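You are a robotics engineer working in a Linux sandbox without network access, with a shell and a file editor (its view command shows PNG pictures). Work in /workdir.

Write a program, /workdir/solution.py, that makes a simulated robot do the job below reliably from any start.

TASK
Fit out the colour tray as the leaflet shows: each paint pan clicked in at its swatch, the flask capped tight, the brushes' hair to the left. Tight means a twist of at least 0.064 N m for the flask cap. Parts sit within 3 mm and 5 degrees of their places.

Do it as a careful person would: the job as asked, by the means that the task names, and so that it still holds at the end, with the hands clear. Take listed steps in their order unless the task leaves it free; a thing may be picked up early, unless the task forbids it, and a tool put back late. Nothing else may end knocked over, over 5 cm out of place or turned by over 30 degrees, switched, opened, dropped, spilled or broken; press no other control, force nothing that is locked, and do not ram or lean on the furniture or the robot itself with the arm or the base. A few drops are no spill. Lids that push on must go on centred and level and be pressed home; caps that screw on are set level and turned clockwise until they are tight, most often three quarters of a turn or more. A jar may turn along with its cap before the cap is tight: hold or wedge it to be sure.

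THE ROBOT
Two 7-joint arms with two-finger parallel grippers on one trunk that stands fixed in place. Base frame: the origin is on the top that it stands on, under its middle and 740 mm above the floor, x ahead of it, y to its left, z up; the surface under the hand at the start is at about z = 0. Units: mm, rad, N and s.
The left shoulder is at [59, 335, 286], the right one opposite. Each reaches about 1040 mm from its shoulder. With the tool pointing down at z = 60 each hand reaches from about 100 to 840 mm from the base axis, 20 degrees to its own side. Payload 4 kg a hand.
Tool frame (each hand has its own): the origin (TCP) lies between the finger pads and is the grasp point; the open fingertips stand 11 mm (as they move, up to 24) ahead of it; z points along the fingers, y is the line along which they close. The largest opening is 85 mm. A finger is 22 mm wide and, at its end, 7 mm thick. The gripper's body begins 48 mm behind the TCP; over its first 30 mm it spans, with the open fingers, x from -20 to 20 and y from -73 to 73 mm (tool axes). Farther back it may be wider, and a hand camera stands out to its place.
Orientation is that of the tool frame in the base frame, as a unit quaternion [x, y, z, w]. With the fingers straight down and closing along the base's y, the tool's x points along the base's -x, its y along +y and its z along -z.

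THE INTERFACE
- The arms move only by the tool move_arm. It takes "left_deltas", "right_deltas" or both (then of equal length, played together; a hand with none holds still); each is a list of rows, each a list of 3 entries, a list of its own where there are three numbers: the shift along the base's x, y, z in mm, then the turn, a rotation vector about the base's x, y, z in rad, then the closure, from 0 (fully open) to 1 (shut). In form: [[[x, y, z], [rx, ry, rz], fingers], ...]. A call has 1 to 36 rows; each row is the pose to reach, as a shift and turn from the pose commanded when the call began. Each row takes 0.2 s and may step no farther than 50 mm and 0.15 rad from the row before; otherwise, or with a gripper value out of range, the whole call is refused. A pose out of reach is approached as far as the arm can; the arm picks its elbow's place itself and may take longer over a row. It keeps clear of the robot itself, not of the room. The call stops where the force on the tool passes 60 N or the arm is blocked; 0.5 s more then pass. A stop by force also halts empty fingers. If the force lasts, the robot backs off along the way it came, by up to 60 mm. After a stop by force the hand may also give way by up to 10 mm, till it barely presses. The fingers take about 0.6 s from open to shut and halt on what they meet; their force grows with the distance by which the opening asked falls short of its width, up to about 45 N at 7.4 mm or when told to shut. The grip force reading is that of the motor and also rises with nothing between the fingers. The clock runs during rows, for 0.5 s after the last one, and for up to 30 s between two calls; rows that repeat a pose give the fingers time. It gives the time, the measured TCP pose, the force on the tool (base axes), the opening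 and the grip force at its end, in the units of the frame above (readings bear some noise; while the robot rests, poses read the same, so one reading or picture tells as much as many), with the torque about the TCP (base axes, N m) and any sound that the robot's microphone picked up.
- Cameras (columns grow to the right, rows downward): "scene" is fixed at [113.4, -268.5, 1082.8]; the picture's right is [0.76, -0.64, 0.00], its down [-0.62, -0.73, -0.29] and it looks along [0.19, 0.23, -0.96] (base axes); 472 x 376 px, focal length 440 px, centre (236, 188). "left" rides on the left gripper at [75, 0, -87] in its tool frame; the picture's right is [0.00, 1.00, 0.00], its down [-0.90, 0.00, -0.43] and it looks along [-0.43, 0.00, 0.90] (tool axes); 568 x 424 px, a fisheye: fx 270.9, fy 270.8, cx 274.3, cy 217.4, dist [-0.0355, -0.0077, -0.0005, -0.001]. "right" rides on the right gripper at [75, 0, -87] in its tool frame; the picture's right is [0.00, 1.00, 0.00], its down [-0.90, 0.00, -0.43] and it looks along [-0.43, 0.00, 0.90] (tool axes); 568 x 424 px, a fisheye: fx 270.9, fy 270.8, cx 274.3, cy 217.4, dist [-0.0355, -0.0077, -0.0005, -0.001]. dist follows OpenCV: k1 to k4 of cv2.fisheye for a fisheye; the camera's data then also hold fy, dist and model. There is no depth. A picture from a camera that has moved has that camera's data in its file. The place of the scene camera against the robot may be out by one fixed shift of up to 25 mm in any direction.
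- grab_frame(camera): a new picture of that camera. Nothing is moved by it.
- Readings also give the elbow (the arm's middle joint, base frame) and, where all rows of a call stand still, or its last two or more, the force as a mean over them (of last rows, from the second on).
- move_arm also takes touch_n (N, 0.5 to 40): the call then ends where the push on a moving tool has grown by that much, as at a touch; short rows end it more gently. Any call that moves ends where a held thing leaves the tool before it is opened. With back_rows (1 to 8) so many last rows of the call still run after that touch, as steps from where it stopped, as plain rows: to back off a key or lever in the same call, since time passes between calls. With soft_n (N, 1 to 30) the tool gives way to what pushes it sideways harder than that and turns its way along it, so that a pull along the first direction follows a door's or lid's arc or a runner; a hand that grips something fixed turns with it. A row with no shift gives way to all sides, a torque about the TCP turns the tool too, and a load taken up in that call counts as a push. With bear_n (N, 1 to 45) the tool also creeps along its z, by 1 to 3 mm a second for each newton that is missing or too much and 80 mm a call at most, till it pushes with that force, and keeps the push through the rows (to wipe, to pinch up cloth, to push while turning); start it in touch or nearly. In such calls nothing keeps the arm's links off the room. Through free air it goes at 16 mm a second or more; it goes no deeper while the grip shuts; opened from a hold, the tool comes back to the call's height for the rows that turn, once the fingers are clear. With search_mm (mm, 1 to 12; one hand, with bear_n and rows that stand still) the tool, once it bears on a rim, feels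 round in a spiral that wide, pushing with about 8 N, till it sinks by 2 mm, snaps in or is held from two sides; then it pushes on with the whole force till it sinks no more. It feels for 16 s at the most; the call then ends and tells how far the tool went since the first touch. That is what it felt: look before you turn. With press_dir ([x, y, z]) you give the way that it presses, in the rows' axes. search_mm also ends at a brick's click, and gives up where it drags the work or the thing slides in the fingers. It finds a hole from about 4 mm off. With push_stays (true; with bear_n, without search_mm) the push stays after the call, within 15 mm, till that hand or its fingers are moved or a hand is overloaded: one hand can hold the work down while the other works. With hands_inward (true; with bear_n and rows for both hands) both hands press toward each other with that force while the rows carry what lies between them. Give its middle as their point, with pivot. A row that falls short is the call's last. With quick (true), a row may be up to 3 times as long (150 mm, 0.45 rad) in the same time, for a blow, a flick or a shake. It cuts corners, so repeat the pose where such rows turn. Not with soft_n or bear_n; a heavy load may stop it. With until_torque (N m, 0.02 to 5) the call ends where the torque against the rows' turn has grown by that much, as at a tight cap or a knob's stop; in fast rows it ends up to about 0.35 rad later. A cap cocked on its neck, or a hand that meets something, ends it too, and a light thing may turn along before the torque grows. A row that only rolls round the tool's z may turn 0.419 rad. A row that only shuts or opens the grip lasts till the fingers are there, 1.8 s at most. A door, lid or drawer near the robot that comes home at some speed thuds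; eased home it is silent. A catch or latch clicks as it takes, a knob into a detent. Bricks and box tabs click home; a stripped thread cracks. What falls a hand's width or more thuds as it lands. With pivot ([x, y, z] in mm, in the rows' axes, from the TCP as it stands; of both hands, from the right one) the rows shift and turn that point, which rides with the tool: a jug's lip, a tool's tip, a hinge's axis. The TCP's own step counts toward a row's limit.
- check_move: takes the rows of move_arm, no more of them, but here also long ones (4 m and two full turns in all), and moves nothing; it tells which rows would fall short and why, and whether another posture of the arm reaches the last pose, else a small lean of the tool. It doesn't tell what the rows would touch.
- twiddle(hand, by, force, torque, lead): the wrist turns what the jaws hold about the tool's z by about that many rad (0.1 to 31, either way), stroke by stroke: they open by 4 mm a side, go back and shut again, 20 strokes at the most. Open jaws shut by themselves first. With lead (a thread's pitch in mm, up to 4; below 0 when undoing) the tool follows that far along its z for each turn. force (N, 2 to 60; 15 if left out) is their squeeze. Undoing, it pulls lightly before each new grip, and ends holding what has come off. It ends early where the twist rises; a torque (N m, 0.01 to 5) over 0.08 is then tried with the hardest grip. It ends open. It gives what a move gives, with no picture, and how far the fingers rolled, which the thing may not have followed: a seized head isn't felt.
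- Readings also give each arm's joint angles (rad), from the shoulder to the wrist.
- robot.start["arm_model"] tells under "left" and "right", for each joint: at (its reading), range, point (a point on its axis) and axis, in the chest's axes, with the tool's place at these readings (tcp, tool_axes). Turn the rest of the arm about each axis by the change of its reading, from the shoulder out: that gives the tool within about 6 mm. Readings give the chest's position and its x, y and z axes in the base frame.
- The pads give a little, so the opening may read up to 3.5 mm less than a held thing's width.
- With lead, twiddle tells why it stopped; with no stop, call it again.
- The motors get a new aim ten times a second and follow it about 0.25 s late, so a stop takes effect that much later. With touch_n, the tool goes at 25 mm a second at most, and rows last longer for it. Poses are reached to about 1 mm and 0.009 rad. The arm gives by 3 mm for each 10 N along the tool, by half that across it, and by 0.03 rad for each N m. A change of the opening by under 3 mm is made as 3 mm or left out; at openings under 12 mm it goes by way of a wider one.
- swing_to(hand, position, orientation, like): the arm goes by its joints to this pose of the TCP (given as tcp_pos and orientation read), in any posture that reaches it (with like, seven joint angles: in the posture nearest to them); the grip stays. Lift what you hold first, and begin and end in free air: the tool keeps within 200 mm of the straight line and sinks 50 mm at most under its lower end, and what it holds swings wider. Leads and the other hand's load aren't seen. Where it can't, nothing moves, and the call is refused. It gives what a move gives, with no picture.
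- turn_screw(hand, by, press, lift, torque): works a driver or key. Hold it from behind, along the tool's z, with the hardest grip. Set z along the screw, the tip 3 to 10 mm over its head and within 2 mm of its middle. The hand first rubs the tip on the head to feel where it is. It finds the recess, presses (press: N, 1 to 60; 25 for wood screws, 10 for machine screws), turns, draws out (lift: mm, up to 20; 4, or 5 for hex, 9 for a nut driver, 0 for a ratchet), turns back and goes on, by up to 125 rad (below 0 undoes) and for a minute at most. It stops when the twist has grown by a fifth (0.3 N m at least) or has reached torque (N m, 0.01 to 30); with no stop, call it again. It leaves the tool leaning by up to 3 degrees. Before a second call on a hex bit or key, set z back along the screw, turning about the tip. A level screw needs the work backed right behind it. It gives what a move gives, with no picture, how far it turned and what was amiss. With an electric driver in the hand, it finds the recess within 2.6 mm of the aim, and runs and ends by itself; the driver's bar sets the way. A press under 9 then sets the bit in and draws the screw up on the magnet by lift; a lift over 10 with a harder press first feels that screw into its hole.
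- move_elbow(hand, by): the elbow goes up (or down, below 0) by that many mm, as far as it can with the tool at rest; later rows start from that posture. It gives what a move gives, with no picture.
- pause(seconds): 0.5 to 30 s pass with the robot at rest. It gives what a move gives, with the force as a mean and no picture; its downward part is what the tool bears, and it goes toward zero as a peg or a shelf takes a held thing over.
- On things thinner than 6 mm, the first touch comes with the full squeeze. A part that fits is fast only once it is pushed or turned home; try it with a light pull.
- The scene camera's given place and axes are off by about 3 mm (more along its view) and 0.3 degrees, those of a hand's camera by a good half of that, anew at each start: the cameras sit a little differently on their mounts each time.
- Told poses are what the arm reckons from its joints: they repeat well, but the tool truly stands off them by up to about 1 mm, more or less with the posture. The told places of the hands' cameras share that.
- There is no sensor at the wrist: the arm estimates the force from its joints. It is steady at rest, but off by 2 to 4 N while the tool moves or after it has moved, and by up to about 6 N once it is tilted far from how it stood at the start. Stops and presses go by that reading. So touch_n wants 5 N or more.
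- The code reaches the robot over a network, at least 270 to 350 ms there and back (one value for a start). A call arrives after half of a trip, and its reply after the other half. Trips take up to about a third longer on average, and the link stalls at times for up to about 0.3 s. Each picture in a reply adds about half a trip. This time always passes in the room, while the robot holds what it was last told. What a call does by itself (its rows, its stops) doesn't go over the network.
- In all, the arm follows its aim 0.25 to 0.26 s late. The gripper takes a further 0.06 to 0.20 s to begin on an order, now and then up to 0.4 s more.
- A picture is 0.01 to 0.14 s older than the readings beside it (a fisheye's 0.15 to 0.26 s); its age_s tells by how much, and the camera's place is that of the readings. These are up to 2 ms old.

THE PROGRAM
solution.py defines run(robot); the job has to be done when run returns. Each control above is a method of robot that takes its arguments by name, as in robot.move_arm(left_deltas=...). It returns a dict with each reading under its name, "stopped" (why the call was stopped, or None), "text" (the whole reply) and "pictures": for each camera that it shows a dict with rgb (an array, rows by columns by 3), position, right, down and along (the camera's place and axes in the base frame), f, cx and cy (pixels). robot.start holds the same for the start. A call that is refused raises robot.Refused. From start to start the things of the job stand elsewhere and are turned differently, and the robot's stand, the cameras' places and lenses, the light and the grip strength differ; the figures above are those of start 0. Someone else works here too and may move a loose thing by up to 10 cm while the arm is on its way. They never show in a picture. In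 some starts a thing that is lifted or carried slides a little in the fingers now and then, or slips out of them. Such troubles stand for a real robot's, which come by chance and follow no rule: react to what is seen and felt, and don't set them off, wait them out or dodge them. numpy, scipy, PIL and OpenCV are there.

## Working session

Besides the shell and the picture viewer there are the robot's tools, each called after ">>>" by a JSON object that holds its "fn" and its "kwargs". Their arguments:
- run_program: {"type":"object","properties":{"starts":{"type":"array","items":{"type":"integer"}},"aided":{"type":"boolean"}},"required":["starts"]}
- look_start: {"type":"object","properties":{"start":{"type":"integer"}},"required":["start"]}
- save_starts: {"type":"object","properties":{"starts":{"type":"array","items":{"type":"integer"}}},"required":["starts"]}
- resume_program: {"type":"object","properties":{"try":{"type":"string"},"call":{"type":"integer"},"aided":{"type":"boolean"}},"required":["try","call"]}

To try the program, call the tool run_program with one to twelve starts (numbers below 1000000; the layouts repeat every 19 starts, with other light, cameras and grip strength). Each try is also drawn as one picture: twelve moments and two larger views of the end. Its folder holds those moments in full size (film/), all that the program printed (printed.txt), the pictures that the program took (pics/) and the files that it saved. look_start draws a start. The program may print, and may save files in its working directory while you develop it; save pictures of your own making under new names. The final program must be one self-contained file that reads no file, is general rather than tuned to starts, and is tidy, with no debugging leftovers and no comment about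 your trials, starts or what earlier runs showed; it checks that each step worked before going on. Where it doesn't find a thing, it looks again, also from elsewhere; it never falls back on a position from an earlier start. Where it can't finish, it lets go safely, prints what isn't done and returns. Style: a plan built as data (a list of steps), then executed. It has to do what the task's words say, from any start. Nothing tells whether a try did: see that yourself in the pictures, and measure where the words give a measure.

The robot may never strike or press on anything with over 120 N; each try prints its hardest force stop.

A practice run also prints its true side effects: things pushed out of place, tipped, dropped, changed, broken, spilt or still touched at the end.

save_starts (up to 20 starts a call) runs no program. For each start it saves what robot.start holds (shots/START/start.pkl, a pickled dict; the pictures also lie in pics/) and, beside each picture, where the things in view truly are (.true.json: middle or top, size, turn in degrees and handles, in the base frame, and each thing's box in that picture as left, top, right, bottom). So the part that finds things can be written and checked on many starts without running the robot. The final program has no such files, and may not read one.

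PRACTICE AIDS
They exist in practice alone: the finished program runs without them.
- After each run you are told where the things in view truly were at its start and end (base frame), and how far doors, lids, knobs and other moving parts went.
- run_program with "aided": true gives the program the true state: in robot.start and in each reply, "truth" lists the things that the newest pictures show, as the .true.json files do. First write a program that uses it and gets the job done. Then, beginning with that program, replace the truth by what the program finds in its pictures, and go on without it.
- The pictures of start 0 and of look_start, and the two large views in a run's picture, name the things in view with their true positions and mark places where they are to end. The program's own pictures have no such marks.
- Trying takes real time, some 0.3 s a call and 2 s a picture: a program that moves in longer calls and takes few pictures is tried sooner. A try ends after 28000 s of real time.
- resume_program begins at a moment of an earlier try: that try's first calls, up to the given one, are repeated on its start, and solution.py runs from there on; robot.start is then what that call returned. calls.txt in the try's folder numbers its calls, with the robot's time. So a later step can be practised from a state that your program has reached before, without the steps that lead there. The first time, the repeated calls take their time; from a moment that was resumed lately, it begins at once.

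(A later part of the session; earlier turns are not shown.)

```bash
cd /workdir && cat src/c_view.py src/d_find.py
```

```text
# ---------------------------------------------------------------- pictures and edge fits

class View:
    """A hand camera's picture, with its lens and the part of it that the gripper leaves free."""

    def __init__(self, picture, opening, mount):
        self.picture = picture
        self.image = cv2.GaussianBlur(picture['rgb'].astype(np.float32), (0, 0), 0.6)
        self.focal, self.centre = np.array([[picture['f'], picture['fy']], [picture['cx'], picture['cy']]])
        self.gap, self.flank = 1.93 * (opening / 2 - 2), 2.6 * (opening / 2 + 22)
        self.set_mount(mount)

    def grey(self):
        """The colour of the table, which is the commonest of the dull colours in the picture."""
        colours = self.image[4:240:4, 100:460:4].reshape(-1, 3)
        dull = (np.ptp(colours, axis=1) < 0.4 * colours.max(1)) & (colours.min(1) > 40) & (colours.max(1) < 215)
        return np.median(colours[dull] if dull.any() else colours, 0) + 1

    def set_mount(self, mount):
        """Corrects the told camera by a shift (mm) and a turn (mrad) in its own axes."""
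        told = np.array([self.picture[key] for key in ('right', 'down', 'along')], float)
        self.place = np.array(self.picture['position'], float) + mount[:3] @ told
        self.axes = Rot.from_rotvec(mount[3:] / 1000).as_matrix().T @ told

    def pixels(self, points):
        q = (points - self.place) @ self.axes.T
        across = np.hypot(q[..., 0], q[..., 1]) + 1e-9
        angle = np.minimum(np.arctan2(across, q[..., 2]), 1.3)
        bent = angle * np.polyval([*self.picture['dist'][::-1], 1], angle * angle)
        return self.centre + self.focal * q[..., :2] * (bent / across)[..., None]

    def shows(self, pixels):
        side, row = np.abs(pixels[..., 0] - self.centre[0]), pixels[..., 1]
        inside = (row > 3) & (np.hypot(side, row - self.centre[1]) < 266)
        return inside & ((row < 240) | ((side < self.gap) & (row < 330)) | ((side > self.flank) & (row < 290)))

    def covers(self, points):
        """Whether these points show, and from near enough."""
        return np.linalg.norm(points.mean(0) - self.place) < 480 and self.shows(self.pixels(points)).mean() > 0.95

    def sample(self, pixels):
        pixels = pixels.astype(np.float32)
        return cv2.remap(self.image, pixels[..., 0], pixels[..., 1], cv2.INTER_LINEAR)

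    def colours(self, points):
        """The colours at those of the points that show."""
        pixels = self.pixels(points)
        pixels = pixels[self.shows(pixels)]
        return self.sample(pixels[None])[0] if len(pixels) else np.zeros((0, 3))

    def from_above(self, middle, half, z, step):
        """The plane at height z as a square picture (columns along x, rows along y), and where it is valid."""
        ticks = np.arange(-half, half + step / 2, step)
        x, y = np.meshgrid(middle[0] + ticks, middle[1] + ticks)
        points = np.dstack([x, y, np.full_like(x, z)])
        pixels = self.pixels(points)
        return self.sample(pixels), self.shows(pixels), points


SLIDE = np.eye(6)[[0, 1, 5]] * [[1], [1], [DEG]]
SLIDE_AND_RISE = np.vstack([SLIDE, np.eye(6)[2]])


@dataclass
class Fit:
    pose: Pose
    share: float = 0.0
    seen: float = 0.0
    matches: tuple = ()


def clearest(fits):
    return max(filter(None, fits), key=lambda fit: fit.share, default=None)


def robust_step(slopes, misses, stiffness):
    """The step that best takes up the misses, little swayed by outliers and held back by a prior."""
    step = np.zeros(slopes.shape[1])
    for scale in (1.5, 0.8, 0.5, 0.5):
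        weighted = slopes.T / (1 + ((misses - slopes @ step) / scale) ** 2)
        step = np.linalg.solve(weighted @ slopes + np.diag(stiffness), weighted @ misses)
    return step


def fit_edges(view, edges, pose, reach, freedoms=SLIDE):
    """Lays a model's edges on the picture's. Each freedom is a shift and a turn; the first ones are searched."""
    for stage in range(3):
        points, outward, other = pose.at(edges[:, :3]), pose.turn.apply(edges[:, 3:6]), pose.turn.apply(edges[:, 8:])
        pixels = view.pixels(points)
        wanted = edges[:, 7] * ((view.place - points) * outward).sum(1) * ((view.place - points) * other).sum(1) >= 0
        used = wanted & view.shows(pixels)
        if used.sum() < 8:
            return Fit(pose)
        points, outward, pixels, model = points[used], outward[used], pixels[used], edges[used]
        along = view.pixels(points + np.cross(other[used], outward)) - pixels
        normal = along[:, ::-1] * [1, -1] / np.linalg.norm(along, axis=1)[:, None]
        normal *= np.sign(((view.pixels(points + outward) - pixels) * normal).sum(1))[:, None]
        slopes = np.stack([((view.pixels(points + f[:3] + np.cross(f[3:], points - pose.place)) - pixels)
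                            * normal).sum(1) for f in freedoms], 1)
        searched = slopes[:, :len(reach)]
        span = int(2 * (np.abs(searched) @ reach).max()) + 2 if stage == 0 else 3
        profile = view.sample(pixels[:, None] + normal[:, None] * (np.arange(-span - 2, span + 3) / 2)[:, None])
        rise = profile[:, 4:] - profile[:, :-4]
        strength = np.linalg.norm(rise, axis=2) * ((rise * OUTWARD[model[:, 6:7].astype(int)]).sum(2) >= 0)
        rows = np.arange(len(points))
        if stage == 0:
            counts = np.clip(np.abs(searched).max(0) * reach / 1.2, 1, 12).astype(int)
            grid = np.array(list(itertools.product(*[np.linspace(-r, r, 2 * n + 1) for r, n in zip(reach, counts)])))
            index = np.rint(2 * grid @ searched.T).astype(int) + span
            gain = np.sqrt(np.minimum(strength, 150))[rows, index].mean(1)
            step = np.zeros(len(freedoms))
            step[:len(reach)] = grid[np.argmax(gain * (1 - 0.03 * ((grid / reach) ** 2).sum(1)))]
        else:
            peak = np.clip(strength.argmax(1), 1, 2 * span - 1)
            before, top, after = (strength[rows, peak + k] for k in (-1, 0, 1))
            misses = (peak - span + np.clip((before - after) / (2 * (before - 2 * top + after) - 1e-6), -1, 1)) / 2
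            good = (top > 14) & (top >= before) & (top >= after)
            step = robust_step(slopes[good], misses[good], np.full(len(freedoms), 0.3))
            good &= np.abs(misses - slopes @ step) < 0.9
        pose = pose.moved(*np.split(step @ freedoms, 2))
    matches = model[good, :3], (pixels + normal * misses[:, None])[good], normal[good]
    return Fit(pose, good.mean(), used.sum() / wanted.sum(), matches)


# ---------------------------------------------------------------- finding things

def tray_pattern(step, filled):
    """The tray's light and dark areas as a square picture, with the even part taken out."""
    ticks = np.arange(-200, 201, step)
    x, y = np.meshgrid(ticks, ticks)

    def box(middle, size):
        return (np.abs(x - middle[0]) < size[0] / 2) & (np.abs(y - middle[1]) < size[-1] / 2)

    pattern = 2.0 * box((0, 0), (306, 184)) - box((0, 0), TRAY)
    for well, kind in WELLS.items():
        pattern[box(well, kind.well)] = 0.3 if well in filled else -0.6
    for rail in RAILS:
        pattern[box((rail, -64), (9, 50))] = -0.6
    pattern = cv2.GaussianBlur(pattern.astype(np.float32), (0, 0), 0.8)
    return pattern - cv2.GaussianBlur(pattern, (0, 0), 20 / step)


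def refit_tray(view, pose, filled):
    """The tray near a known pose, or None."""
    fit = fit_edges(view, tray_edges(filled), pose, np.array([6, 6, 2.0]), SLIDE_AND_RISE)
    return fit if fit.share > 0.5 and fit.seen > 0.2 else None


def find_tray(view, filled):
    """The tray anywhere in the picture, or None."""
    step = 4
    image, valid, points = view.from_above(view.place + 110 * view.axes[2], 440, PLATE, step)
    level = np.log(image.min(2) + 30)
    spread = [cv2.GaussianBlur(a.astype(np.float32), (0, 0), 20 / step) for a in (level * valid, valid)]
    relief = (np.clip(level - spread[0] / (spread[1] + 1e-6), -0.3, 0.3) * valid).astype(np.float32)
    pattern, peaks = tray_pattern(step, filled), []
    for degrees in range(0, 360, 3):
        spin = cv2.getRotationMatrix2D(((len(pattern) - 1) / 2,) * 2, -degrees, 1)
        scores = cv2.filter2D(relief, -1, cv2.warpAffine(pattern, spin, pattern.shape), borderType=cv2.BORDER_CONSTANT)
        _, score, _, (column, row) = cv2.minMaxLoc(scores)
        peaks.append((score, *points[row, column, :2], degrees * DEG))
    fits = [refit_tray(view, Pose.flat(x, y, 0, yaw), filled) for _, x, y, yaw in sorted(peaks)[-4:]]
    return clearest(fits)


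def calibrate(views, fits):
    """The camera's mount and the tray's pose that explain several pictures of the tray together."""
    def misses(guess):
        tray, found = Pose.flat(guess[6], guess[7], 0, guess[8] / 1000), []
        for view, fit in zip(views, fits):
            view.set_mount(guess[:6])
            points, pixels, normals = fit.matches
            found.append(((view.pixels(tray.at(points)) - pixels) * normals).sum(1))
        return np.concatenate(found)

    guess = np.array([0] * 6 + [*fits[0].pose.place[:2], 1000 * fits[0].pose.yaw], float)
    for _ in range(2):
        now = misses(guess)
        slopes = np.stack([(misses(guess + 0.01 * e) - now) / 0.01 for e in np.eye(9)], 1)
        guess = guess + robust_step(slopes, -now, [1, 1, 1, 0.3, 0.3, 0.3, 0, 0, 0])
    return guess[:6], Pose.flat(guess[6], guess[7], 0, guess[8] / 1000)


CLOSE = 210.0    # from nearer than this, outlines and colours are sure


@dataclass(eq=False)
class Sighting:
    kind: Kind
    pose: Pose
    tint: np.ndarray     # its colour, as tint_of gives it
    share: float         # of its edges that were found
    distance: float      # from the camera
    score: float = 0.9   # how well its outline stood out
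    votes: list = field(default_factory=list)    # the share in each picture that should show it
    rough: bool = False  # whether it is known only well enough to be moved to a better place

    @property
    def support(self):
        return np.count_nonzero(self.votes)

    @property
    def quality(self):
        agreement = (self.support + 0.5) / (len(self.votes) + 1)
        return self.score * agreement + 0.3 * sum(self.votes) / max(self.support, 1)

    @property
    def close(self):
        return 0 < self.distance < CLOSE

    @property
    def doubtful(self):
        return (self.quality < 0.72 and self.support < 4) or (self.support < 2 and self.distance > 330)

    def overlaps(self, other):
        return apart(self.pose.place, other.pose.place) < 0.4 * (min(self.kind.size) + min(other.kind.size))

    def repeats(self, other):
        return self.kind is other.kind and apart(self.pose.place, other.pose.place) < 7

    def boxed(self):
        """The same as a box round it. That of a small part, whose tilt is unsure, is upright and gripped low."""
        kind, pose = self.kind, self.pose
        size, height, tips = tuple(length + 6 for length in kind.size), kind.height, kind.tips
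        if not kind.long:
            sag = pose.turn.apply(outline(0, kind.size)[:, :3])[:, 2].max()
            pose = raised(Pose.flat(*pose.at(height / 2 * UP)[:2], pose.place[2] - sag, pose.yaw), 0)
            height, tips = self.pose.place[2] - pose.place[2] + np.array([height + sag, min(tips, 4)])
        box = replace(kind, size=size, height=height, edges=outline(height, size), tips=tips, turned=None)
        return replace(self, kind=box, pose=pose, rough=True)

    def put_to_vote(self, view):
        again = sight(view, self.kind, self.pose, (4, 4, 6))
        if again and apart(again.pose.place, self.pose.place) < 5:
            self.votes.append(again.share)
        elif view.covers(self.pose.at(self.kind.edges[:, :3])):
            self.votes.append(0.0)


def voted(sightings, views):
    """Those that aren't None, after each of the pictures has voted on them."""
    sightings = list(filter(None, sightings))
    for one, view in itertools.product(sightings, views):
        one.put_to_vote(view)
    return sightings


def hsv(colours):
    """Hue (degrees), saturation and brightness of a colour, or of each in a list."""
    return cv2.cvtColor(np.float32(colours).reshape(1, -1, 3), cv2.COLOR_RGB2HSV).reshape(np.shape(colours)).T


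def tint_of(hue, saturation, brightness):
    """A colour as a point, so that like colours lie close together. The very light and dark ones are unsure."""
    chroma = min(saturation, 0.55) * min(1.0, brightness / 0.7)
    return chroma * unit(hue * DEG) + 0.5 * math.log(np.clip(brightness, 0.42, 1.65)) * UP


PALETTE = np.array([tint_of(*colour) for colour in PAINTS.values()])


def appearance(view, kind, pose):
    """The colour of what lies at this pose, and whether it looks like a thing of this kind on the table."""
    face, around = view.colours(pose.at(kind.face)), view.colours(pose.at(kind.halo))
    if len(face) < 30 or len(around) < 10:
        return None, False
    aloft = kind is BRUSH or pose.place[2] > 0
    colour, table = np.median(face, 0), view.grey if aloft else np.median(around, 0)
    hue, saturation, brightness = hsv(colour / (table + 1))
    mottle = np.linalg.norm(face - colour, axis=1).mean() / (np.linalg.norm(colour) + 20)
    even = aloft or np.mean(np.linalg.norm(around - table, axis=1) < 0.25 * np.linalg.norm(table)) > 0.4
    _, cast, light = hsv(table / view.grey)
    likely = (even and cast < np.interp(light, (0.5, 0.7), (0.42, 0.2)) and saturation <= kind.saturation
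              and mottle <= kind.mottle and kind.brightness[0] < brightness < kind.brightness[1])
    if likely and kind.warm is not None:
        warm = view.colours(pose.at(kind.warm))
        warm_hue, warm_saturation, _ = hsv(np.median(warm, 0) / (table + 1)) if len(warm) else (0, 0, 0)
        likely = 12 < warm_hue < 55 and warm_saturation > kind.warmth
    return tint_of(hue, saturation, 1.0 if kind is BRUSH else brightness), likely


def sight(view, kind, pose, reach=(3, 3, 6), score=0.9, proof=0.6):
    """A thing of this kind lying near this pose, or None. From near, that share of its edges is proof enough."""
    freedoms = SLIDE[:2] if kind.round else SLIDE
    fit = fit_edges(view, kind.edges, pose, np.array(reach[:len(freedoms)], float), freedoms)
    tint, likely = appearance(view, kind, fit.pose)
    distance = np.linalg.norm(view.place - fit.pose.place)
    if tint is None or fit.share <= 0.3 or fit.seen <= 0.8:
        return None
    unmistakable = distance < CLOSE and fit.share > proof
    upside_down = kind is PAN and fit.share < 0.7 and math.hypot(*tint[:2]) < 0.09 and tint[2] > 0.17
    if (likely or unmistakable) and not upside_down:
        return Sighting(kind, fit.pose, tint, fit.share, distance, score)
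    return None


def sight_any_way(view, kind, place):
    """The same for a thing on the table whose turn is not known."""
    poses = [Pose.flat(*place[:2], 0, degrees * DEG) for degrees in range(0, 360 // kind.symmetry, 30)]
    reach = (0.4 * kind.radius, 0.4 * kind.radius, 15)
    one = clearest(sight(view, kind, pose, reach) for pose in poses if appearance(view, kind, pose)[1])
    return one and replace(one, score=0.9 * one.share)


def edge_vectors(image, valid):
    """How clearly an edge runs through each pixel (up to 100), as a vector at twice the angle of its normal."""
    gx, gy = (cv2.Sobel(image, cv2.CV_32F, *order) / 8 for order in ((1, 0), (0, 1)))
    xx, yy, xy = (np.einsum('ijk,ijk->ij', a, b) for a, b in ((gx, gx), (gy, gy), (gx, gy)))
    return np.array([xx - yy, 2 * xy]) * (100 * valid / (xx + yy + 5.0 ** 2))


class EdgeGrid:
    """Edge vectors by level, row and column, sorted by their direction, for outlines to be laid on them."""
    WAYS = 18

    def __init__(self, vectors, margin):
        self.shape, self.margin = vectors.shape[1:], np.array(margin)
        self.edges = np.array([np.pad((vectors[0] * math.cos(a) + vectors[1] * math.sin(a)).astype(np.int16),
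                                      np.column_stack([margin, margin]))
                               for a in np.linspace(0, 2 * math.pi, self.WAYS, endpoint=False)])

    def peaks(self, size, scale, least, tilt=0.0, allowed=True):
        """Rows of score (up to 1), cell and turn where a circle or rectangle of this size lies on the edges."""
        radius, (depth, rows, columns) = np.linalg.norm(size) / 2, self.shape
        ring, symmetry = outline(0, size, spacing=radius / 4), 4 if size[0] == size[-1] else 2
        yaws = np.linspace(0, 2 * math.pi / symmetry, int(2 * radius / symmetry) if len(size) > 1 else 1, False)
        tilts = [np.arange(-n, n + 1) * tilt / max(n, 1) for n in (int(size[k] * tilt / 10) for k in (0, -1))]
        turns = Rot.from_euler('ZYX', list(itertools.product(yaws, *tilts)))
        points, normals = (np.einsum('tij,pj->tpi', turns.as_matrix(), ring[:, k:k + 3]) for k in (0, 3))
        cells = np.rint(points * scale).astype(int)[..., ::-1] + self.margin
        ways = np.rint(np.arctan2(normals[..., 1], normals[..., 0]) / math.pi * self.WAYS).astype(int) % self.WAYS
        handicaps = (15 * len(ring) * np.linalg.norm(turns.apply(UP)[:, :2], axis=1)).astype(np.int16)
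        best = np.zeros(self.shape, np.int16)
        for handicap, *shape in zip(handicaps, ways, cells):
            parts = (self.edges[way, a:a + depth, b:b + rows, c:c + columns] for way, (a, b, c) in zip(*shape))
            best = np.maximum(best, sum(parts) - handicap)
        best *= allowed
        top = best.max(0)
        for row, column in np.argwhere((top > 100 * least * len(ring)) & (top >= cv2.dilate(top, np.ones((13, 13))))):
            cell = best[:, row, column].argmax(), row, column
            sums = self.edges[(ways, *np.moveaxis(cells + cell, 2, 0))].sum(1) - handicaps
            yield sums.max() / (100 * len(ring)), cell, turns[sums.argmax()]


def find_parts(view, kinds, skip):
    """All things of these kinds whose outlines show on the table, but for those at places to skip."""
    step, level, found = 1.7, 11, []
    image, valid, points = view.from_above(view.place + 90 * view.axes[2], 400, level, step)
    grid = EdgeGrid(edge_vectors(image, valid)[:, None], (0, 45, 45))
    for kind in kinds:
        zoom = (view.place[2] - level) / (view.place[2] - kind.edges[0, 2])
        for score, (_, row, column), turn in grid.peaks(kind.size, min(zoom, 1.3) / step, 0.55):
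            pose = Pose((view.place + (points[row, column] - view.place) / zoom) * [1, 1, 0], turn)
            if not skip(pose.place) and appearance(view, kind, pose)[1]:
                found.append(sight(view, kind, pose, score=score))
    return list(filter(None, found))


def brass_share(views, kind, pose):
    """How much of the room that a thing would take up is brass, in all the views together."""
    points = pose.at(patch(kind.height / 2, (0.7 * kind.size[0], 0.7 * kind.size[-1])))
    hue, saturation, _ = hsv(np.vstack([np.ones(3)] + [view.colours(points) / view.grey for view in views]))
    return np.mean((33 < hue) & (hue < 60) & (saturation > 0.4))


def find_fallen(views, middle, kinds, heights):
    """Things of these kinds near a place, level or tilted, that stand out over the known heights in all the views."""
    step, rise, vectors = 1.7, 3.0, []
    levels = np.arange(rise, 76, rise)[:, None, None]
    for z in levels.ravel():
        images, valid, (points, *_) = zip(*(view.from_above(middle, 130, z, step) for view in views))
        vectors.append(sum(map(edge_vectors, images, valid)) / np.maximum(4, sum(valid)))
    known = heights(points.reshape(-1, 3)).reshape(points.shape[:2])
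    grid = EdgeGrid(np.stack(vectors, 1) * (levels > known + 3), (11, 34, 34))
    for kind in kinds:
        size, top = ((100, 8), (25, 0, 5)) if kind is BRUSH else (kind.size, kind.height * UP)
        peaks = grid.peaks(size, 1 / np.array([step, step, rise]), 0.3, 24 * DEG, levels > known + kind.height - 8)
        for (score, (level, row, column), turn), way in itertools.product(peaks, (0, math.pi)):
            face = Pose(np.array([*points[row, column, :2], levels[level, 0, 0]]), turn * about_z(way))
            pose = raised(Pose(face.at(-np.array(top)), face.turn), max(known[row, column] - 3, 0.1))
            tints, likely = zip(*(appearance(view, kind, pose) for view in views))
            if sum(likely) > 1:
                brass = max(0.0, brass_share(views, kind, pose) - 0.7) if kind.name in ('cup', 'cap') else 0.0
                tint = np.median([tint for tint in tints if tint is not None], 0)
                yield Sighting(kind, pose, tint, score, 0, score + brass - 0.03 * likely.count(False))


def find_brushes(view):
    """Red and blue handles of a brush's length that have hair at one end."""
    step = 1.5
    image, valid, points = view.from_above(view.place + 90 * view.axes[2], 400, 16, step)
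    hue, saturation, _ = cv2.split(cv2.cvtColor(image / view.grey, cv2.COLOR_RGB2HSV))
    found = []
    for wanted, tolerance in ((0, 11), (218, 20)):
        mask = valid & (np.abs(wrap(hue - wanted, 360)) < tolerance) & (saturation > 0.4)
        mask = cv2.morphologyEx(mask.astype(np.uint8), cv2.MORPH_CLOSE, np.ones((3, 3)))
        for contour in cv2.findContours(mask, cv2.RETR_EXTERNAL, cv2.CHAIN_APPROX_NONE)[0]:
            thickness, length = step * np.sort(cv2.minAreaRect(contour)[1])
            if 80 < length < 120 and thickness < 16:
                rim = points[contour[:, 0, 1], contour[:, 0, 0]]
                axis = np.linalg.svd(rim - rim.mean(0), full_matrices=False)[2][0]
                poses = [Pose.flat(*(rim.mean(0) - 24 * way)[:2], RACK, heading(way)) for way in (axis, -axis)]
                found.append(clearest(sight(view, BRUSH, pose, (3, 3, 1)) for pose in poses))
    return list(filter(None, found))
```

```bash
cd /workdir && cat src/e_arm.py src/f_bench.py
```

```text
# ---------------------------------------------------------------- the arms

DOWN = Rot.from_quat([0, 1, 0, 0])
UPPER_ARM, FOREARM, HAND = 420.8, 314.3, 309.5    # the last from the wrist to the TCP
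LEAST_SPAN, MOST_SPAN = 238.0, 690.0              # from the shoulder to the wrist
OPEN = 85.0
CAMERA = (75, 0, -87)                             # in the tool's axes
NO_LOAD = np.zeros((0, 4))


class Mishap(Exception):
    """Something didn't go as it should; the message tells what."""


def tool_turn(yaw, lean):
    """Fingers down, closing across the yaw and leaning about that line (below 0: toward the camera)."""
    return about_z(yaw) * DOWN * Rot.from_rotvec([0, lean, 0])


def yaw_and_lean(turn):
    yaw = heading(turn.apply([0, 1.0, 0])) - math.pi / 2
    return yaw, math.asin(-turn.apply(UP) @ unit(yaw))


def fingertips(opening):
    """How far the fingertips stand ahead of the TCP."""
    return math.sqrt(57 ** 2 - (opening / 2 - 6) ** 2) - 33.1


def hand_balls(pose, opening):
    """The fingers, knuckles, camera and wrist as rows of middle and radius."""
    tip, inner = fingertips(opening), opening / 2
    finger = [(x, inner + 3.5, tip - 3.5, 3.5) for x in (-7.5, 0, 7.5)]
    finger += [(x, inner + 6, tip - 18, 6) for x in (-5, 5)]
    finger += [(0, inner + 13, tip - 40, 13), (0, inner / 2 + 32, -58, 20)]
    body = [(75, 0, -100, 28), (45, 0, -120, 28), (0, 0, -100, 42)] + [(0, 0, z, 48) for z in (-160, -230, -HAND)]
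    balls = np.array([(x, side * y, z, r) for x, y, z, r in finger for side in (-1, 1)] + body, float)
    return np.column_stack([pose.at(balls[:, :3]), balls[:, 3]])


def steps_along(path, stride=48):
    """Poses along a path (a function of 0 to 1), no farther apart than a row may step."""
    count = 1
    while True:
        poses = [path(k / count) for k in range(count + 1)]
        excess = max(max(np.linalg.norm(a.place - b.place) / stride, (a.turn * b.turn.inv()).magnitude() / 0.145)
                     for a, b in itertools.pairwise(poses))
        if excess <= 1:
            return poses[1:]
        count = math.ceil(count * excess)


def line(start, goal):
    spin = (goal.turn * start.turn.inv()).as_rotvec()
    return steps_along(lambda t: start.moved(t * (goal.place - start.place), t * spin))


class Arm:
    def __init__(self, robot, side):
        self.robot, self.side = robot, side
        self.outward = 1 if side == 'left' else -1
        self.shoulder = np.array([60.0, 330.0 * self.outward, 286.0])
        self.reply = robot.start
        self.opening = OPEN          # as last asked for
        self.mount = np.zeros(6)     # how the camera sits against its told place
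        self.clicked = False         # whether the last thing heard was a part snapping in
        self.load = NO_LOAD          # what it holds, as balls in the tool's axes

    def reading(self, name):
        return np.array(self.reply[f'{self.side}_{name}'], float)

    @property
    def pose(self):
        return Pose(self.reading('tcp_pos'), Rot.from_quat(self.reading('orientation')))

    @property
    def width(self):
        return float(self.reading('gripper_width'))

    def look(self):
        return View(self.robot.grab_frame(camera=self.side)['pictures'][self.side], self.width, self.mount)

    def station(self, bearing, radius, height, roll, lean):
        """A pose given in degrees and mm about the shoulder, mirrored for the two arms."""
        bearing = -self.outward * bearing * DEG
        return Pose(self.shoulder * [1, 1, 0] + radius * unit(bearing) + height * UP,
                    tool_turn(bearing + self.outward * roll * DEG, lean * DEG))

    def wrist(self, pose):
        return pose.at([0, 0, -HAND]) - self.shoulder

    def polar(self, pose, roll_near=math.pi):
        """The wrist's radius and bearing from the shoulder, and the tool's height, roll from that bearing and lean."""
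        wrist, (yaw, lean) = self.wrist(pose), yaw_and_lean(pose.turn)
        roll = roll_near + wrap(yaw - heading(wrist) - roll_near)
        return np.array([math.hypot(*wrist[:2]), heading(wrist), pose.place[2], roll, lean])

    def from_polar(self, polar):
        radius, bearing, height, roll, lean = polar
        rise, turn = height + HAND * math.cos(lean) - self.shoulder[2], tool_turn(bearing + roll, lean)
        radius = max(radius, math.sqrt(max(0.0, LEAST_SPAN ** 2 - rise ** 2)))
        return Pose(self.shoulder + radius * unit(bearing) + rise * UP + turn.apply(HAND * UP), turn)

    def reaches(self, pose):
        """The last joint can't roll the camera through the side that faces the shoulder."""
        _, bearing, _, roll, _ = self.polar(pose)
        span = np.linalg.norm(self.wrist(pose))
        return LEAST_SPAN < span < MOST_SPAN and abs(roll - math.pi) < 163 * DEG and abs(bearing) < 160 * DEG

    def elbow(self, wrist):
        """Where the elbow stands when it is up; both from the shoulder."""
        span = min(np.linalg.norm(wrist), UPPER_ARM + FOREARM - 1)
        bend = math.acos((UPPER_ARM ** 2 + span ** 2 - FOREARM ** 2) / (2 * UPPER_ARM * span))
        rise = math.atan2(wrist[2], math.hypot(*wrist[:2])) + bend
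        return UPPER_ARM * (math.cos(rise) * unit(heading(wrist)) + math.sin(rise) * UP)

    def stoop(self, pose):
        """How far the upper arm leans toward the hand. Near the upright it may spin."""
        wrist = self.wrist(pose)
        return math.asin(self.elbow(wrist) @ unit(heading(wrist)) / UPPER_ARM)

    def skew(self, pose):
        """How far the forearm must roll for the tool to lean sideways. The arm tends to swing its elbow instead."""
        wrist, ahead = self.wrist(pose), pose.turn.apply(UP)
        side = unit(heading(wrist) + math.pi / 2)
        return math.atan2(ahead @ side, ahead @ np.cross(side, wrist - self.elbow(wrist)) / FOREARM)

    def other_balls(self, pose):
        """The load, and the forearm, which is thicker toward the elbow, whose place is less sure."""
        wrist = self.wrist(pose)
        forearm = self.elbow(wrist) - wrist
        load = [(*pose.at(ball[:3]), ball[3]) for ball in self.load]
        return np.array(load + [(*(self.shoulder + wrist + t * forearm), 48 + 25 * t) for t in (0.25, 0.5, 0.75, 1)])

    def ends(self, goal, height):
        """The polar places at that height over the tool and over the goal."""
        rolled = math.pi - self.outward * self.reading('joint angles')[6]
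        return self.polar(raised(self.pose, height), rolled), self.polar(raised(goal, height))

    def detours(self, a, b):
        """Rows of polar places by which to go round something on the way from a to b."""
        radii = (a[0], b[0], max(240, min(a[0], b[0]) - 90), 240)
        bearings = (a[1], b[1], (a[1] + b[1]) / 2, -self.outward * 55 * DEG)
        rows = []
        for level, attitude in itertools.product((max(a[2], b[2]), max(a[2], b[2]) + 110), (a[3:], b[3:])):
            rows += [((radius, bearing, level, *attitude),) for radius in radii for bearing in bearings]
            rows += [((radius, a[1], level, *attitude), (radius, b[1], level, *end[3:]))
                     for radius in radii[2:] for end in (a, b)]
        return [tuple(map(np.array, row)) for row in dict.fromkeys(rows) if self.reaches(self.from_polar(row[0]))]

    def route(self, goal, height, vias=()):
        """Straight up to the height, round the shoulder by way of those polar places, and straight down."""
        start, (a, b) = self.pose, self.ends(goal, height)
        stride = 30 if len(self.load) else 48
        poses = [raised(start, height)] * 2 if height > start.place[2] + 5 else []
        for p, q in itertools.pairwise([a, *vias, b]):
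            poses += steps_along(lambda t: self.from_polar(p + t * (q - p)), stride)
        return poses + [raised(goal, height), goal, goal] if height > goal.place[2] + 5 else poses + [goal]

    def rows(self, poses):
        """The poses as the robot takes them; a turn of over half a circle keeps its way round."""
        here, spin, rows = self.pose, np.zeros(3), []
        for pose in poses:
            short = (pose.turn * here.turn.inv()).as_rotvec()
            long = short * (1 - 2 * math.pi / (np.linalg.norm(short) + 1e-9))
            spin = min(short, long, key=lambda way: np.linalg.norm(way - spin))
            rows.append([list(pose.place - here.place), list(spin), 1 - self.opening / OPEN])
        return {f'{self.side}_deltas': rows}

    def can_follow(self, poses):
        poses = poses[::-1][::math.ceil(len(poses) / 36)][::-1]
        return 'fall short' not in self.robot.check_move(**self.rows(poses))['text']

    def move(self, poses, opening=None, **options):
        """Runs straight from pose to pose; returns why it was stopped, or None."""
        self.opening = self.opening if opening is None else opening
        poses = [pose for leg in itertools.pairwise([self.pose, *poses]) for pose in line(*leg)]
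        for first in range(0, len(poses), 36):
            try:
                self.reply = self.robot.move_arm(**self.rows(poses[first:first + 36]), **options)
            except self.robot.Refused as refusal:
                raise Mishap(f'a move was refused: {refusal}') from None
            for sound in re.findall(r'\b(snap|pop)\b', self.reply['text']):
                self.clicked = sound == 'snap'
            if self.reply['stopped']:
                break
        return self.reply['stopped']

    def rise(self, by):
        self.move([self.pose.moved(by * UP)])

    def let_go(self):
        here, self.load = self.pose, NO_LOAD
        self.move([here, here.moved(35 * UP)], min(OPEN, self.width + 11))

    def grip(self, opening):
        self.move([self.pose], opening)

    def travel(self, route, opening=None):
        """Runs through the poses; in stages, with an eye on the elbow, where the way is long or the skew changes."""
        def stage_of(k):
            return k // 24, int((self.skew(route[k]) - skew) / (18 * DEG))

        skew = self.skew(self.pose)
        for number, (_, stage) in enumerate(itertools.groupby(range(len(route)), stage_of)):
            if number:
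                self.mind_elbow(inward=150, outward=40)
            if self.move([route[k] for k in stage], opening):
                break
        return self.reply['stopped']

    def follow(self, route, opening=None):
        """The same, but it raises a Mishap unless it arrives."""
        stopped = self.travel(route, opening)
        if stopped and 'left the tool' in stopped:
            raise Mishap('it slipped out of the fingers')
        miss = route[-1].inverse() * self.pose
        if stopped or np.linalg.norm(miss.place) > 6 or miss.turn.magnitude() > 0.06:
            raise Mishap(f'the {self.side} hand did not arrive')

    @property
    def twisted(self):
        """Whether the upper arm has spun half round, as it may when it passes the upright."""
        return abs(self.reading('joint angles')[2]) > 95 * DEG

    def swing_to(self, pose):
        """Goes by the joints, into the posture in which the arm waits."""
        like = [0, 0.24, 0, 1.01, 0, 1.88, float(self.reading('joint angles')[6])]
        with contextlib.suppress(self.robot.Refused):
            self.reply = self.robot.swing_to(hand=self.side, position=list(pose.place),
                                             orientation=list(pose.turn.as_quat()), like=like)

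    def mind_elbow(self, inward=230, outward=90):
        """Brings the elbow back up if it has drifted to one side."""
        aside = (self.reading('elbow') - self.shoulder) @ unit(heading(self.wrist(self.pose)) + math.pi / 2)
        if not -inward < aside * self.outward < outward:
            self.reply = self.robot.move_elbow(hand=self.side, by=150)


# ---------------------------------------------------------------- what is known of the table

@dataclass
class Block:
    """An upright box or cylinder that the hands keep clear of."""
    pose: Pose
    size: tuple
    height: float

    def gaps(self, balls):
        points = self.pose.inverse().at(balls[:, :3])
        across = np.hypot(points[:, :1], points[:, 1:2]) if len(self.size) == 1 else np.abs(points[:, :2])
        beyond = np.column_stack([across, np.abs(points[:, 2] - self.height / 2)]) - np.append(self.size, self.height) / 2
        return np.linalg.norm(np.maximum(beyond, 0), axis=1) + np.minimum(beyond.max(1), 0) - balls[:, 3]


def least_gaps(blocks, balls):
    return np.min([block.gaps(balls) for block in blocks], axis=0)


def with_radius(points, radius):
    return np.column_stack([points, np.broadcast_to(radius, len(points))])


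def heights(blocks, points, radius):
    """For each point, the top of the tallest block within the radius, as seen from above."""
    return np.max([(block.gaps(with_radius(points * [1, 1, 0] + block.pose.place[2] * UP, radius)) < 0)
                   * (block.pose.place[2] + block.height) for block in blocks], axis=0)


def tallest(blocks, poses, radius):
    return heights(blocks, np.array([pose.place for pose in poses]), radius).max()


def blocks_of(sightings):
    return [Block(one.pose, one.kind.size, one.kind.top) for one in sightings]


ROBOT = [Block(Pose.flat(0, 0, 0, 0), (104,), 110), Block(Pose.flat(0, 0, 0, 0), (28,), 1100),
         Block(Pose.flat(0, 0, 90, 0), (150, 56), 22),
         Block(Pose.flat(60, 330, 0, 0), (100,), 340), Block(Pose.flat(60, -330, 0, 0), (100,), 340)]


PARKING = (400, 480)    # radius and height at which a hand waits, straight ahead of its shoulder
UPRIGHT = (310, 520)    # the same for the place where the upper arm stands upright


def parked(outward):
    """The room that an arm takes up while it waits."""
    return [Block(Pose.flat(60 + PARKING[0], 330 * outward, PARKING[1] - 20, 0), (160,), 400),
            Block(Pose.flat(90, 330 * outward, 280, 0), (180,), 500)]


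class Chart:
    """Where the table is bare, and where leaflets, walls or other large things stand."""
    STEP, CORNER = 5.0, np.array([-400.0, -900.0])

    def __init__(self, views, blocks):
        """The blocks are the things of the job; their places count as bare."""
        cells = self.CORNER + self.STEP * np.moveaxis(np.indices((260, 360)), 0, 2)
        points, votes = np.dstack([cells, np.zeros(cells.shape[:2])]), 0
        for view in views:
            pixels, distance = view.pixels(points), np.linalg.norm(points - view.place, axis=2)
            colours = view.sample(pixels) / view.grey
            light, spread = colours.max(2), np.ptp(colours, axis=2)
            tests = np.array([(spread < np.where(light < 0.85, 0.21, 0.13) * light) & (light > 0.3) & (light < 1.3),
                              spread > 0.33 * light])
            votes = votes + (2 * tests - 1) * view.shows(pixels) * (distance < 750) / distance ** 2
        grey, coloured = votes > 0
        known = least_gaps(blocks + ROBOT, with_radius(points.reshape(-1, 3) + 12 * UP, 14)).reshape(grey.shape) < 0
        _, labels = cv2.connectedComponents(self.wide_parts(grey | known, 25).astype(np.uint8), connectivity=4)
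        bare = ~self.wide_parts(labels != np.bincount(labels[known]).argmax(), 15)
        behind = cells[:, 0, 0] < 0
        free = bare | (self.distances(self.wide_parts(~bare, 130)) < -30)
        free[behind] |= free[behind.sum()]
        solid = self.wide_parts(coloured & ~bare & (cells[..., 0] > 60), 15)
        self.to_doubt, self.to_clutter, self.to_tall = map(self.distances, (bare, ~solid, free))

    def wide_parts(self, mask, width):
        disc = cv2.getStructuringElement(cv2.MORPH_ELLIPSE, (int(width / self.STEP) | 1,) * 2)
        return cv2.morphologyEx(mask.astype(np.uint8), cv2.MORPH_OPEN, disc) > 0

    def distances(self, mask):
        """To the edge of the mask; below 0 outside it."""
        inner, outer = (cv2.distanceTransform(side.astype(np.uint8), cv2.DIST_L2, 5) for side in (mask, ~mask))
        return self.STEP * (inner - outer)

    def read(self, grid, points):
        cells = np.clip(np.rint((points[:, :2] - self.CORNER) / self.STEP).astype(int), 0, np.array(grid.shape) - 1)
        return grid[cells[:, 0], cells[:, 1]]

    def room(self, points):
        """How far the bare table reaches round each point."""
        return self.read(self.to_doubt, points)

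    def gaps(self, balls):
        """To the tall things, of which those ahead lean back, and to clutter, which is taken to be a hand high."""
        back = np.clip(0.55 * balls[:, 2:3], 0, 150) * unit(0)
        tall = np.maximum(self.read(self.to_tall, balls), self.read(self.to_tall, balls[:, :3] - back))
        clutter = np.maximum(self.read(self.to_clutter, balls), balls[:, 2] - 105)
        return tall - balls[:, 3] + np.maximum(0, balls[:, 2] - 380), clutter - balls[:, 3]


class Bench:
    def __init__(self):
        self.tray, self.chart, self.plan, self.sightings = None, None, [], []

    @property
    def filled(self):
        return [step.well for step in self.plan if step.done]

    def home(self, step):
        return self.tray * Pose.flat(*step.well, step.level, 0)

    def follow_tray(self, view):
        """Updates the tray's pose from a picture; tells whether it was seen."""
        fit = refit_tray(view, self.tray, self.filled) if self.tray else None
        if fit is None or fit.share < 0.75:
            fit = clearest((fit, find_tray(view, self.filled)))
        if fit is None or fit.share < 0.6:
            return False
        self.tray = Pose.flat(*fit.pose.place[:2], 0, fit.pose.yaw)
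        return True

    def read_swatches(self, views):
        """The paints in the order of the pans' wells."""
        costs = 0.05 * (1 - np.eye(12))
        for cost, swatch in zip(costs, SWATCHES):
            points = self.tray.at(patch(PLATE, (14, 4), swatch))
            colours = [np.median(view.colours(points), 0) / view.grey for view in views if view.covers(points)]
            if colours:
                cost += ((PALETTE - tint_of(*hsv(np.median(colours, 0)))) ** 2).sum(1)
        return [list(PAINTS)[k] for k in linear_sum_assignment(costs)[1]]

    def off_limits(self, place):
        on_tray = (np.abs(self.tray.inverse().at(place)[:2]) < np.array(TRAY) / 2).all()
        return on_tray or not -100 < place[0] < 680

    def take_in(self, views):
        """Adds the loose things that these pictures show, and lets the pictures vote on all known ones."""
        kinds = {step.kind for step in self.plan if not step.done} - {BRUSH}
        found = [one for view in views for one in find_parts(view, kinds, self.off_limits)]
        found += [one for view in views for one in find_brushes(view) if not self.off_limits(one.pose.place)]
        for one in sorted(found, key=lambda one: one.distance):
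            twin = next((other for other in self.sightings if one.repeats(other)), None)
            if twin:
                twin.score = max(twin.score, one.score)
            else:
                self.sightings.append(one)
        voted(self.sightings, views)

    def likeliest_fallen(self, step, views, place):
        """The step's part as pictures from several sides show it near a place, however it lies, or None."""
        def known(points):
            to_clutter, to_tall = (self.chart.read(grid, points) for grid in (self.chart.to_clutter, self.chart.to_tall))
            return np.maximum(heights(blocks, points, 2), 100 * ((to_clutter < 0) | (to_tall < -20)))

        def merit(one):
            brown = math.hypot(*one.tint[:2]) > 0.09 and abs(heading(one.tint) - 10 * DEG) < 20 * DEG
            wells = WELLS if brown else self.filled
            like_a_well = any(apart(one.pose.place, self.tray.at([*well, 0])) < 5 for well in wells)
            like_another = any(apart(one.pose.place, place) < reach for place, reach in taken)
            return one.score - 0.25 * like_a_well - like_another - (0 if one.kind.turned else step.off_colour(one))

        others = [one for other, one in self.things().items() if other is not step]
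        blocks = self.tray_blocks() + ROBOT + blocks_of(others)
        taken = [(self.home(other).place, 22) for other in self.plan if other.done and other.kind is CUP]
        taken += [(one.pose.place, 0.4 * min(one.kind.size)) for one in others]
        found = find_fallen(views, place, step.kinds, known)
        return max((one for one in found if merit(one) > 0.56), key=merit, default=None)

    def ways_of_resting(self, step, views, pose):
        """Good sightings of the step's part as it may rest on the table near this pose."""
        if step.kind is BRUSH:
            found = [sight(view, BRUSH, pose, (12, 12, 3)) for view in views[:2]]
        else:
            found = [sight_any_way(view, kind, pose.place) for kind in step.kinds for view in views[:2]]
        known = [one for one in self.sightings if np.linalg.norm(one.pose.place - pose.place) < 5]
        return [one for one in voted(found, views) + known if one.kind in step.kinds and one.quality > 0.68]

    def in_a_well(self, step, views):
        """The step's part if it lies in an empty well of its size, or None."""
        poses = [self.home(other).moved(UP) for other in self.plan if other.kind is step.kind and not other.done]
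        found = voted([sight(view, step.kind, pose, (2, 2, 4)) for pose in poses for view in views[:2]], views)
        return max((one for one in found if one.support > 2 and step.likeness(one) > 0.8),
                   key=step.likeness, default=None)

    def anywhere(self, step, views, place):
        """The step's part as it rests on the table in some way if it does, or else roughly, or None."""
        fallen = self.likeliest_fallen(step, views, place)
        if fallen is None:
            return None
        fallen.votes = [1.0] * 4
        best = fallen.boxed()
        foot = best.pose.at(outline(0, np.subtract(fallen.kind.size, 5))[:, :3])
        if best.pose.place[2] < 6 and not any(map(self.off_limits, foot)):
            pose = Pose.flat(*best.pose.place[:2], 0, best.pose.yaw)
            level = fallen.pose.place[2] < 4 and fallen.pose.turn.apply(UP)[2] > 0.99
            best = max(self.ways_of_resting(step, views, pose), default=replace(fallen, pose=pose) if level else best,
                       key=lambda one: one.quality + 0.15 * (one.kind is step.kind))
        return replace(best, tint=tint_of(*step.colour)) if step.colour and best.kind is not step.kind else best

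    def take_in_fallen(self, step, views, place):
        for view in views:
            table = view.colours(self.tray.at(outline(0, np.add(TRAY, 60), spacing=10)[:, :3]))
            view.grey = np.median(table, 0) + 1 if len(table) > 20 else view.grey
        best = self.in_a_well(step, views) or self.anywhere(step, views, place)
        if best:
            self.sightings = [one for one in self.sightings if apart(one.pose.place, best.pose.place) > 15] + [best]

    def draw_chart(self, views):
        self.chart = Chart(views, self.tray_blocks() + blocks_of(one for one in self.things().values() if one.support > 1))

    def forget(self, thing):
        self.sightings = [one for one in self.sightings if not one.overlaps(thing)]

    def spots(self):
        """The sightings in groups that lie at one place, so that only one of each group can be true."""
        groups = []
        for one in sorted(self.sightings, key=lambda one: -one.quality):
            group = next((group for group in groups if one.overlaps(group[0])), None)
            if group:
                group.append(one)
            elif one.quality > 0.4:
                groups.append([one])
        return groups

    def things(self):
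        """For the steps still to do, the sightings that suit them best, all taken together."""
        steps, spots = [step for step in self.plan if not step.done], self.spots()
        choices = [[max(spot, key=step.likeness) for spot in spots] for step in steps]
        worth = np.full((len(steps), len(spots) + len(steps)), 0.5)
        for row, step, choice in zip(worth, steps, choices):
            row[:len(spots)] = [step.likeness(one) for one in choice]
        return {steps[i]: choices[i][j] for i, j in zip(*linear_sum_assignment(-worth)) if j < len(spots)}

    def tray_blocks(self):
        blocks = [Block(self.tray, TRAY, PLATE)]
        blocks += [Block(self.tray * Pose.flat(x, -64, 0, 0), (8, 50), RAIL_TOP) for x in RAILS]
        return blocks + [Block(self.home(step), step.kind.size, step.kind.top) for step in self.plan if step.done]

    def blocks(self, but=None):
        loose = [spot[0] for spot in self.spots() if spot[0].quality > 0.55 and not (but and spot[0].overlaps(but))]
        return self.tray_blocks() + blocks_of(loose)

    def risk(self, arm, pose, hand):
        """How near the arm comes to the robot itself and to the room; the hand's balls are in the base frame."""
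        balls = np.vstack([hand, arm.other_balls(pose)])
        to_robot = least_gaps(ROBOT + parked(-arm.outward), balls).min()
        to_tall, to_clutter = (gaps.min() for gaps in self.chart.gaps(balls)) if self.chart else (99, 99)
        return (0.1 * max(0, 30 - to_robot) + 2 * max(0, -to_robot) + 0.2 * max(0, 10 - to_clutter)
                + 0.015 * max(0, 60 - to_tall) + 0.05 * max(0, 25 - to_tall) + 0.4 * max(0, -to_tall)
                + 0.08 * max(0, abs(arm.skew(pose)) / DEG - 35) + 0.1 * max(0, 8 - arm.stoop(pose) / DEG))

    def awkwardness(self, arm, pose, opening, blocks):
        """How ill a tool pose suits the arm and the room round it; infinite where it can't be taken."""
        if not arm.reaches(pose):
            return math.inf
        hand, span = hand_balls(pose, opening), np.linalg.norm(arm.wrist(pose))
        near = [block for block in blocks if apart(block.pose.place, pose.place) < 160 + max(block.size) / 2]
        to_things = least_gaps(near, hand).min() if near else 99
        cost = (self.risk(arm, pose, hand) + 0.4 * max(0, 4 - to_things) + (8 - 3 * to_things) * (to_things < 0)
                + 0.02 * max(0, span - 560) + 0.2 * max(0, 255 - span))
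        return cost if cost < 35 else math.inf

    def safe_route(self, arm, goal, height, opening, then=()):
        """The poses of a way to the goal that keeps clear and that the arm can follow, or None."""
        def risks_by(vias):
            """The risks at even steps along the way."""
            polars = [first]
            for a, b in itertools.pairwise([first, *vias, last]):
                polars += list(np.linspace(a, b, int(np.abs((b - a) * [1, a[0], 1, 100, HAND]).max() / 45) + 2)[1:])
            return [self.risk(arm, pose, hand_balls(pose, opening)) for pose in map(arm.from_polar, polars)]

        def cost(vias):
            risks = risks_by(vias)
            return max(risks) + 0.25 * sum(risks) + 0.09 * len(risks) + 0.3 * len(vias)

        def ways():
            risks = risks_by(())
            if sum(risks) < 2 * (risks[0] + risks[-1]) + 1 and max(risks) < max(risks[0], risks[-1]) + 0.5:
                yield ()
            yield from sorted([(), *arm.detours(first, last)], key=cost)[:4]

        first, last = arm.ends(goal, height)
        routes = (arm.route(goal, height, vias) for vias in ways())
        return next((route for route in routes if arm.can_follow([*route, *then])), None)
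```

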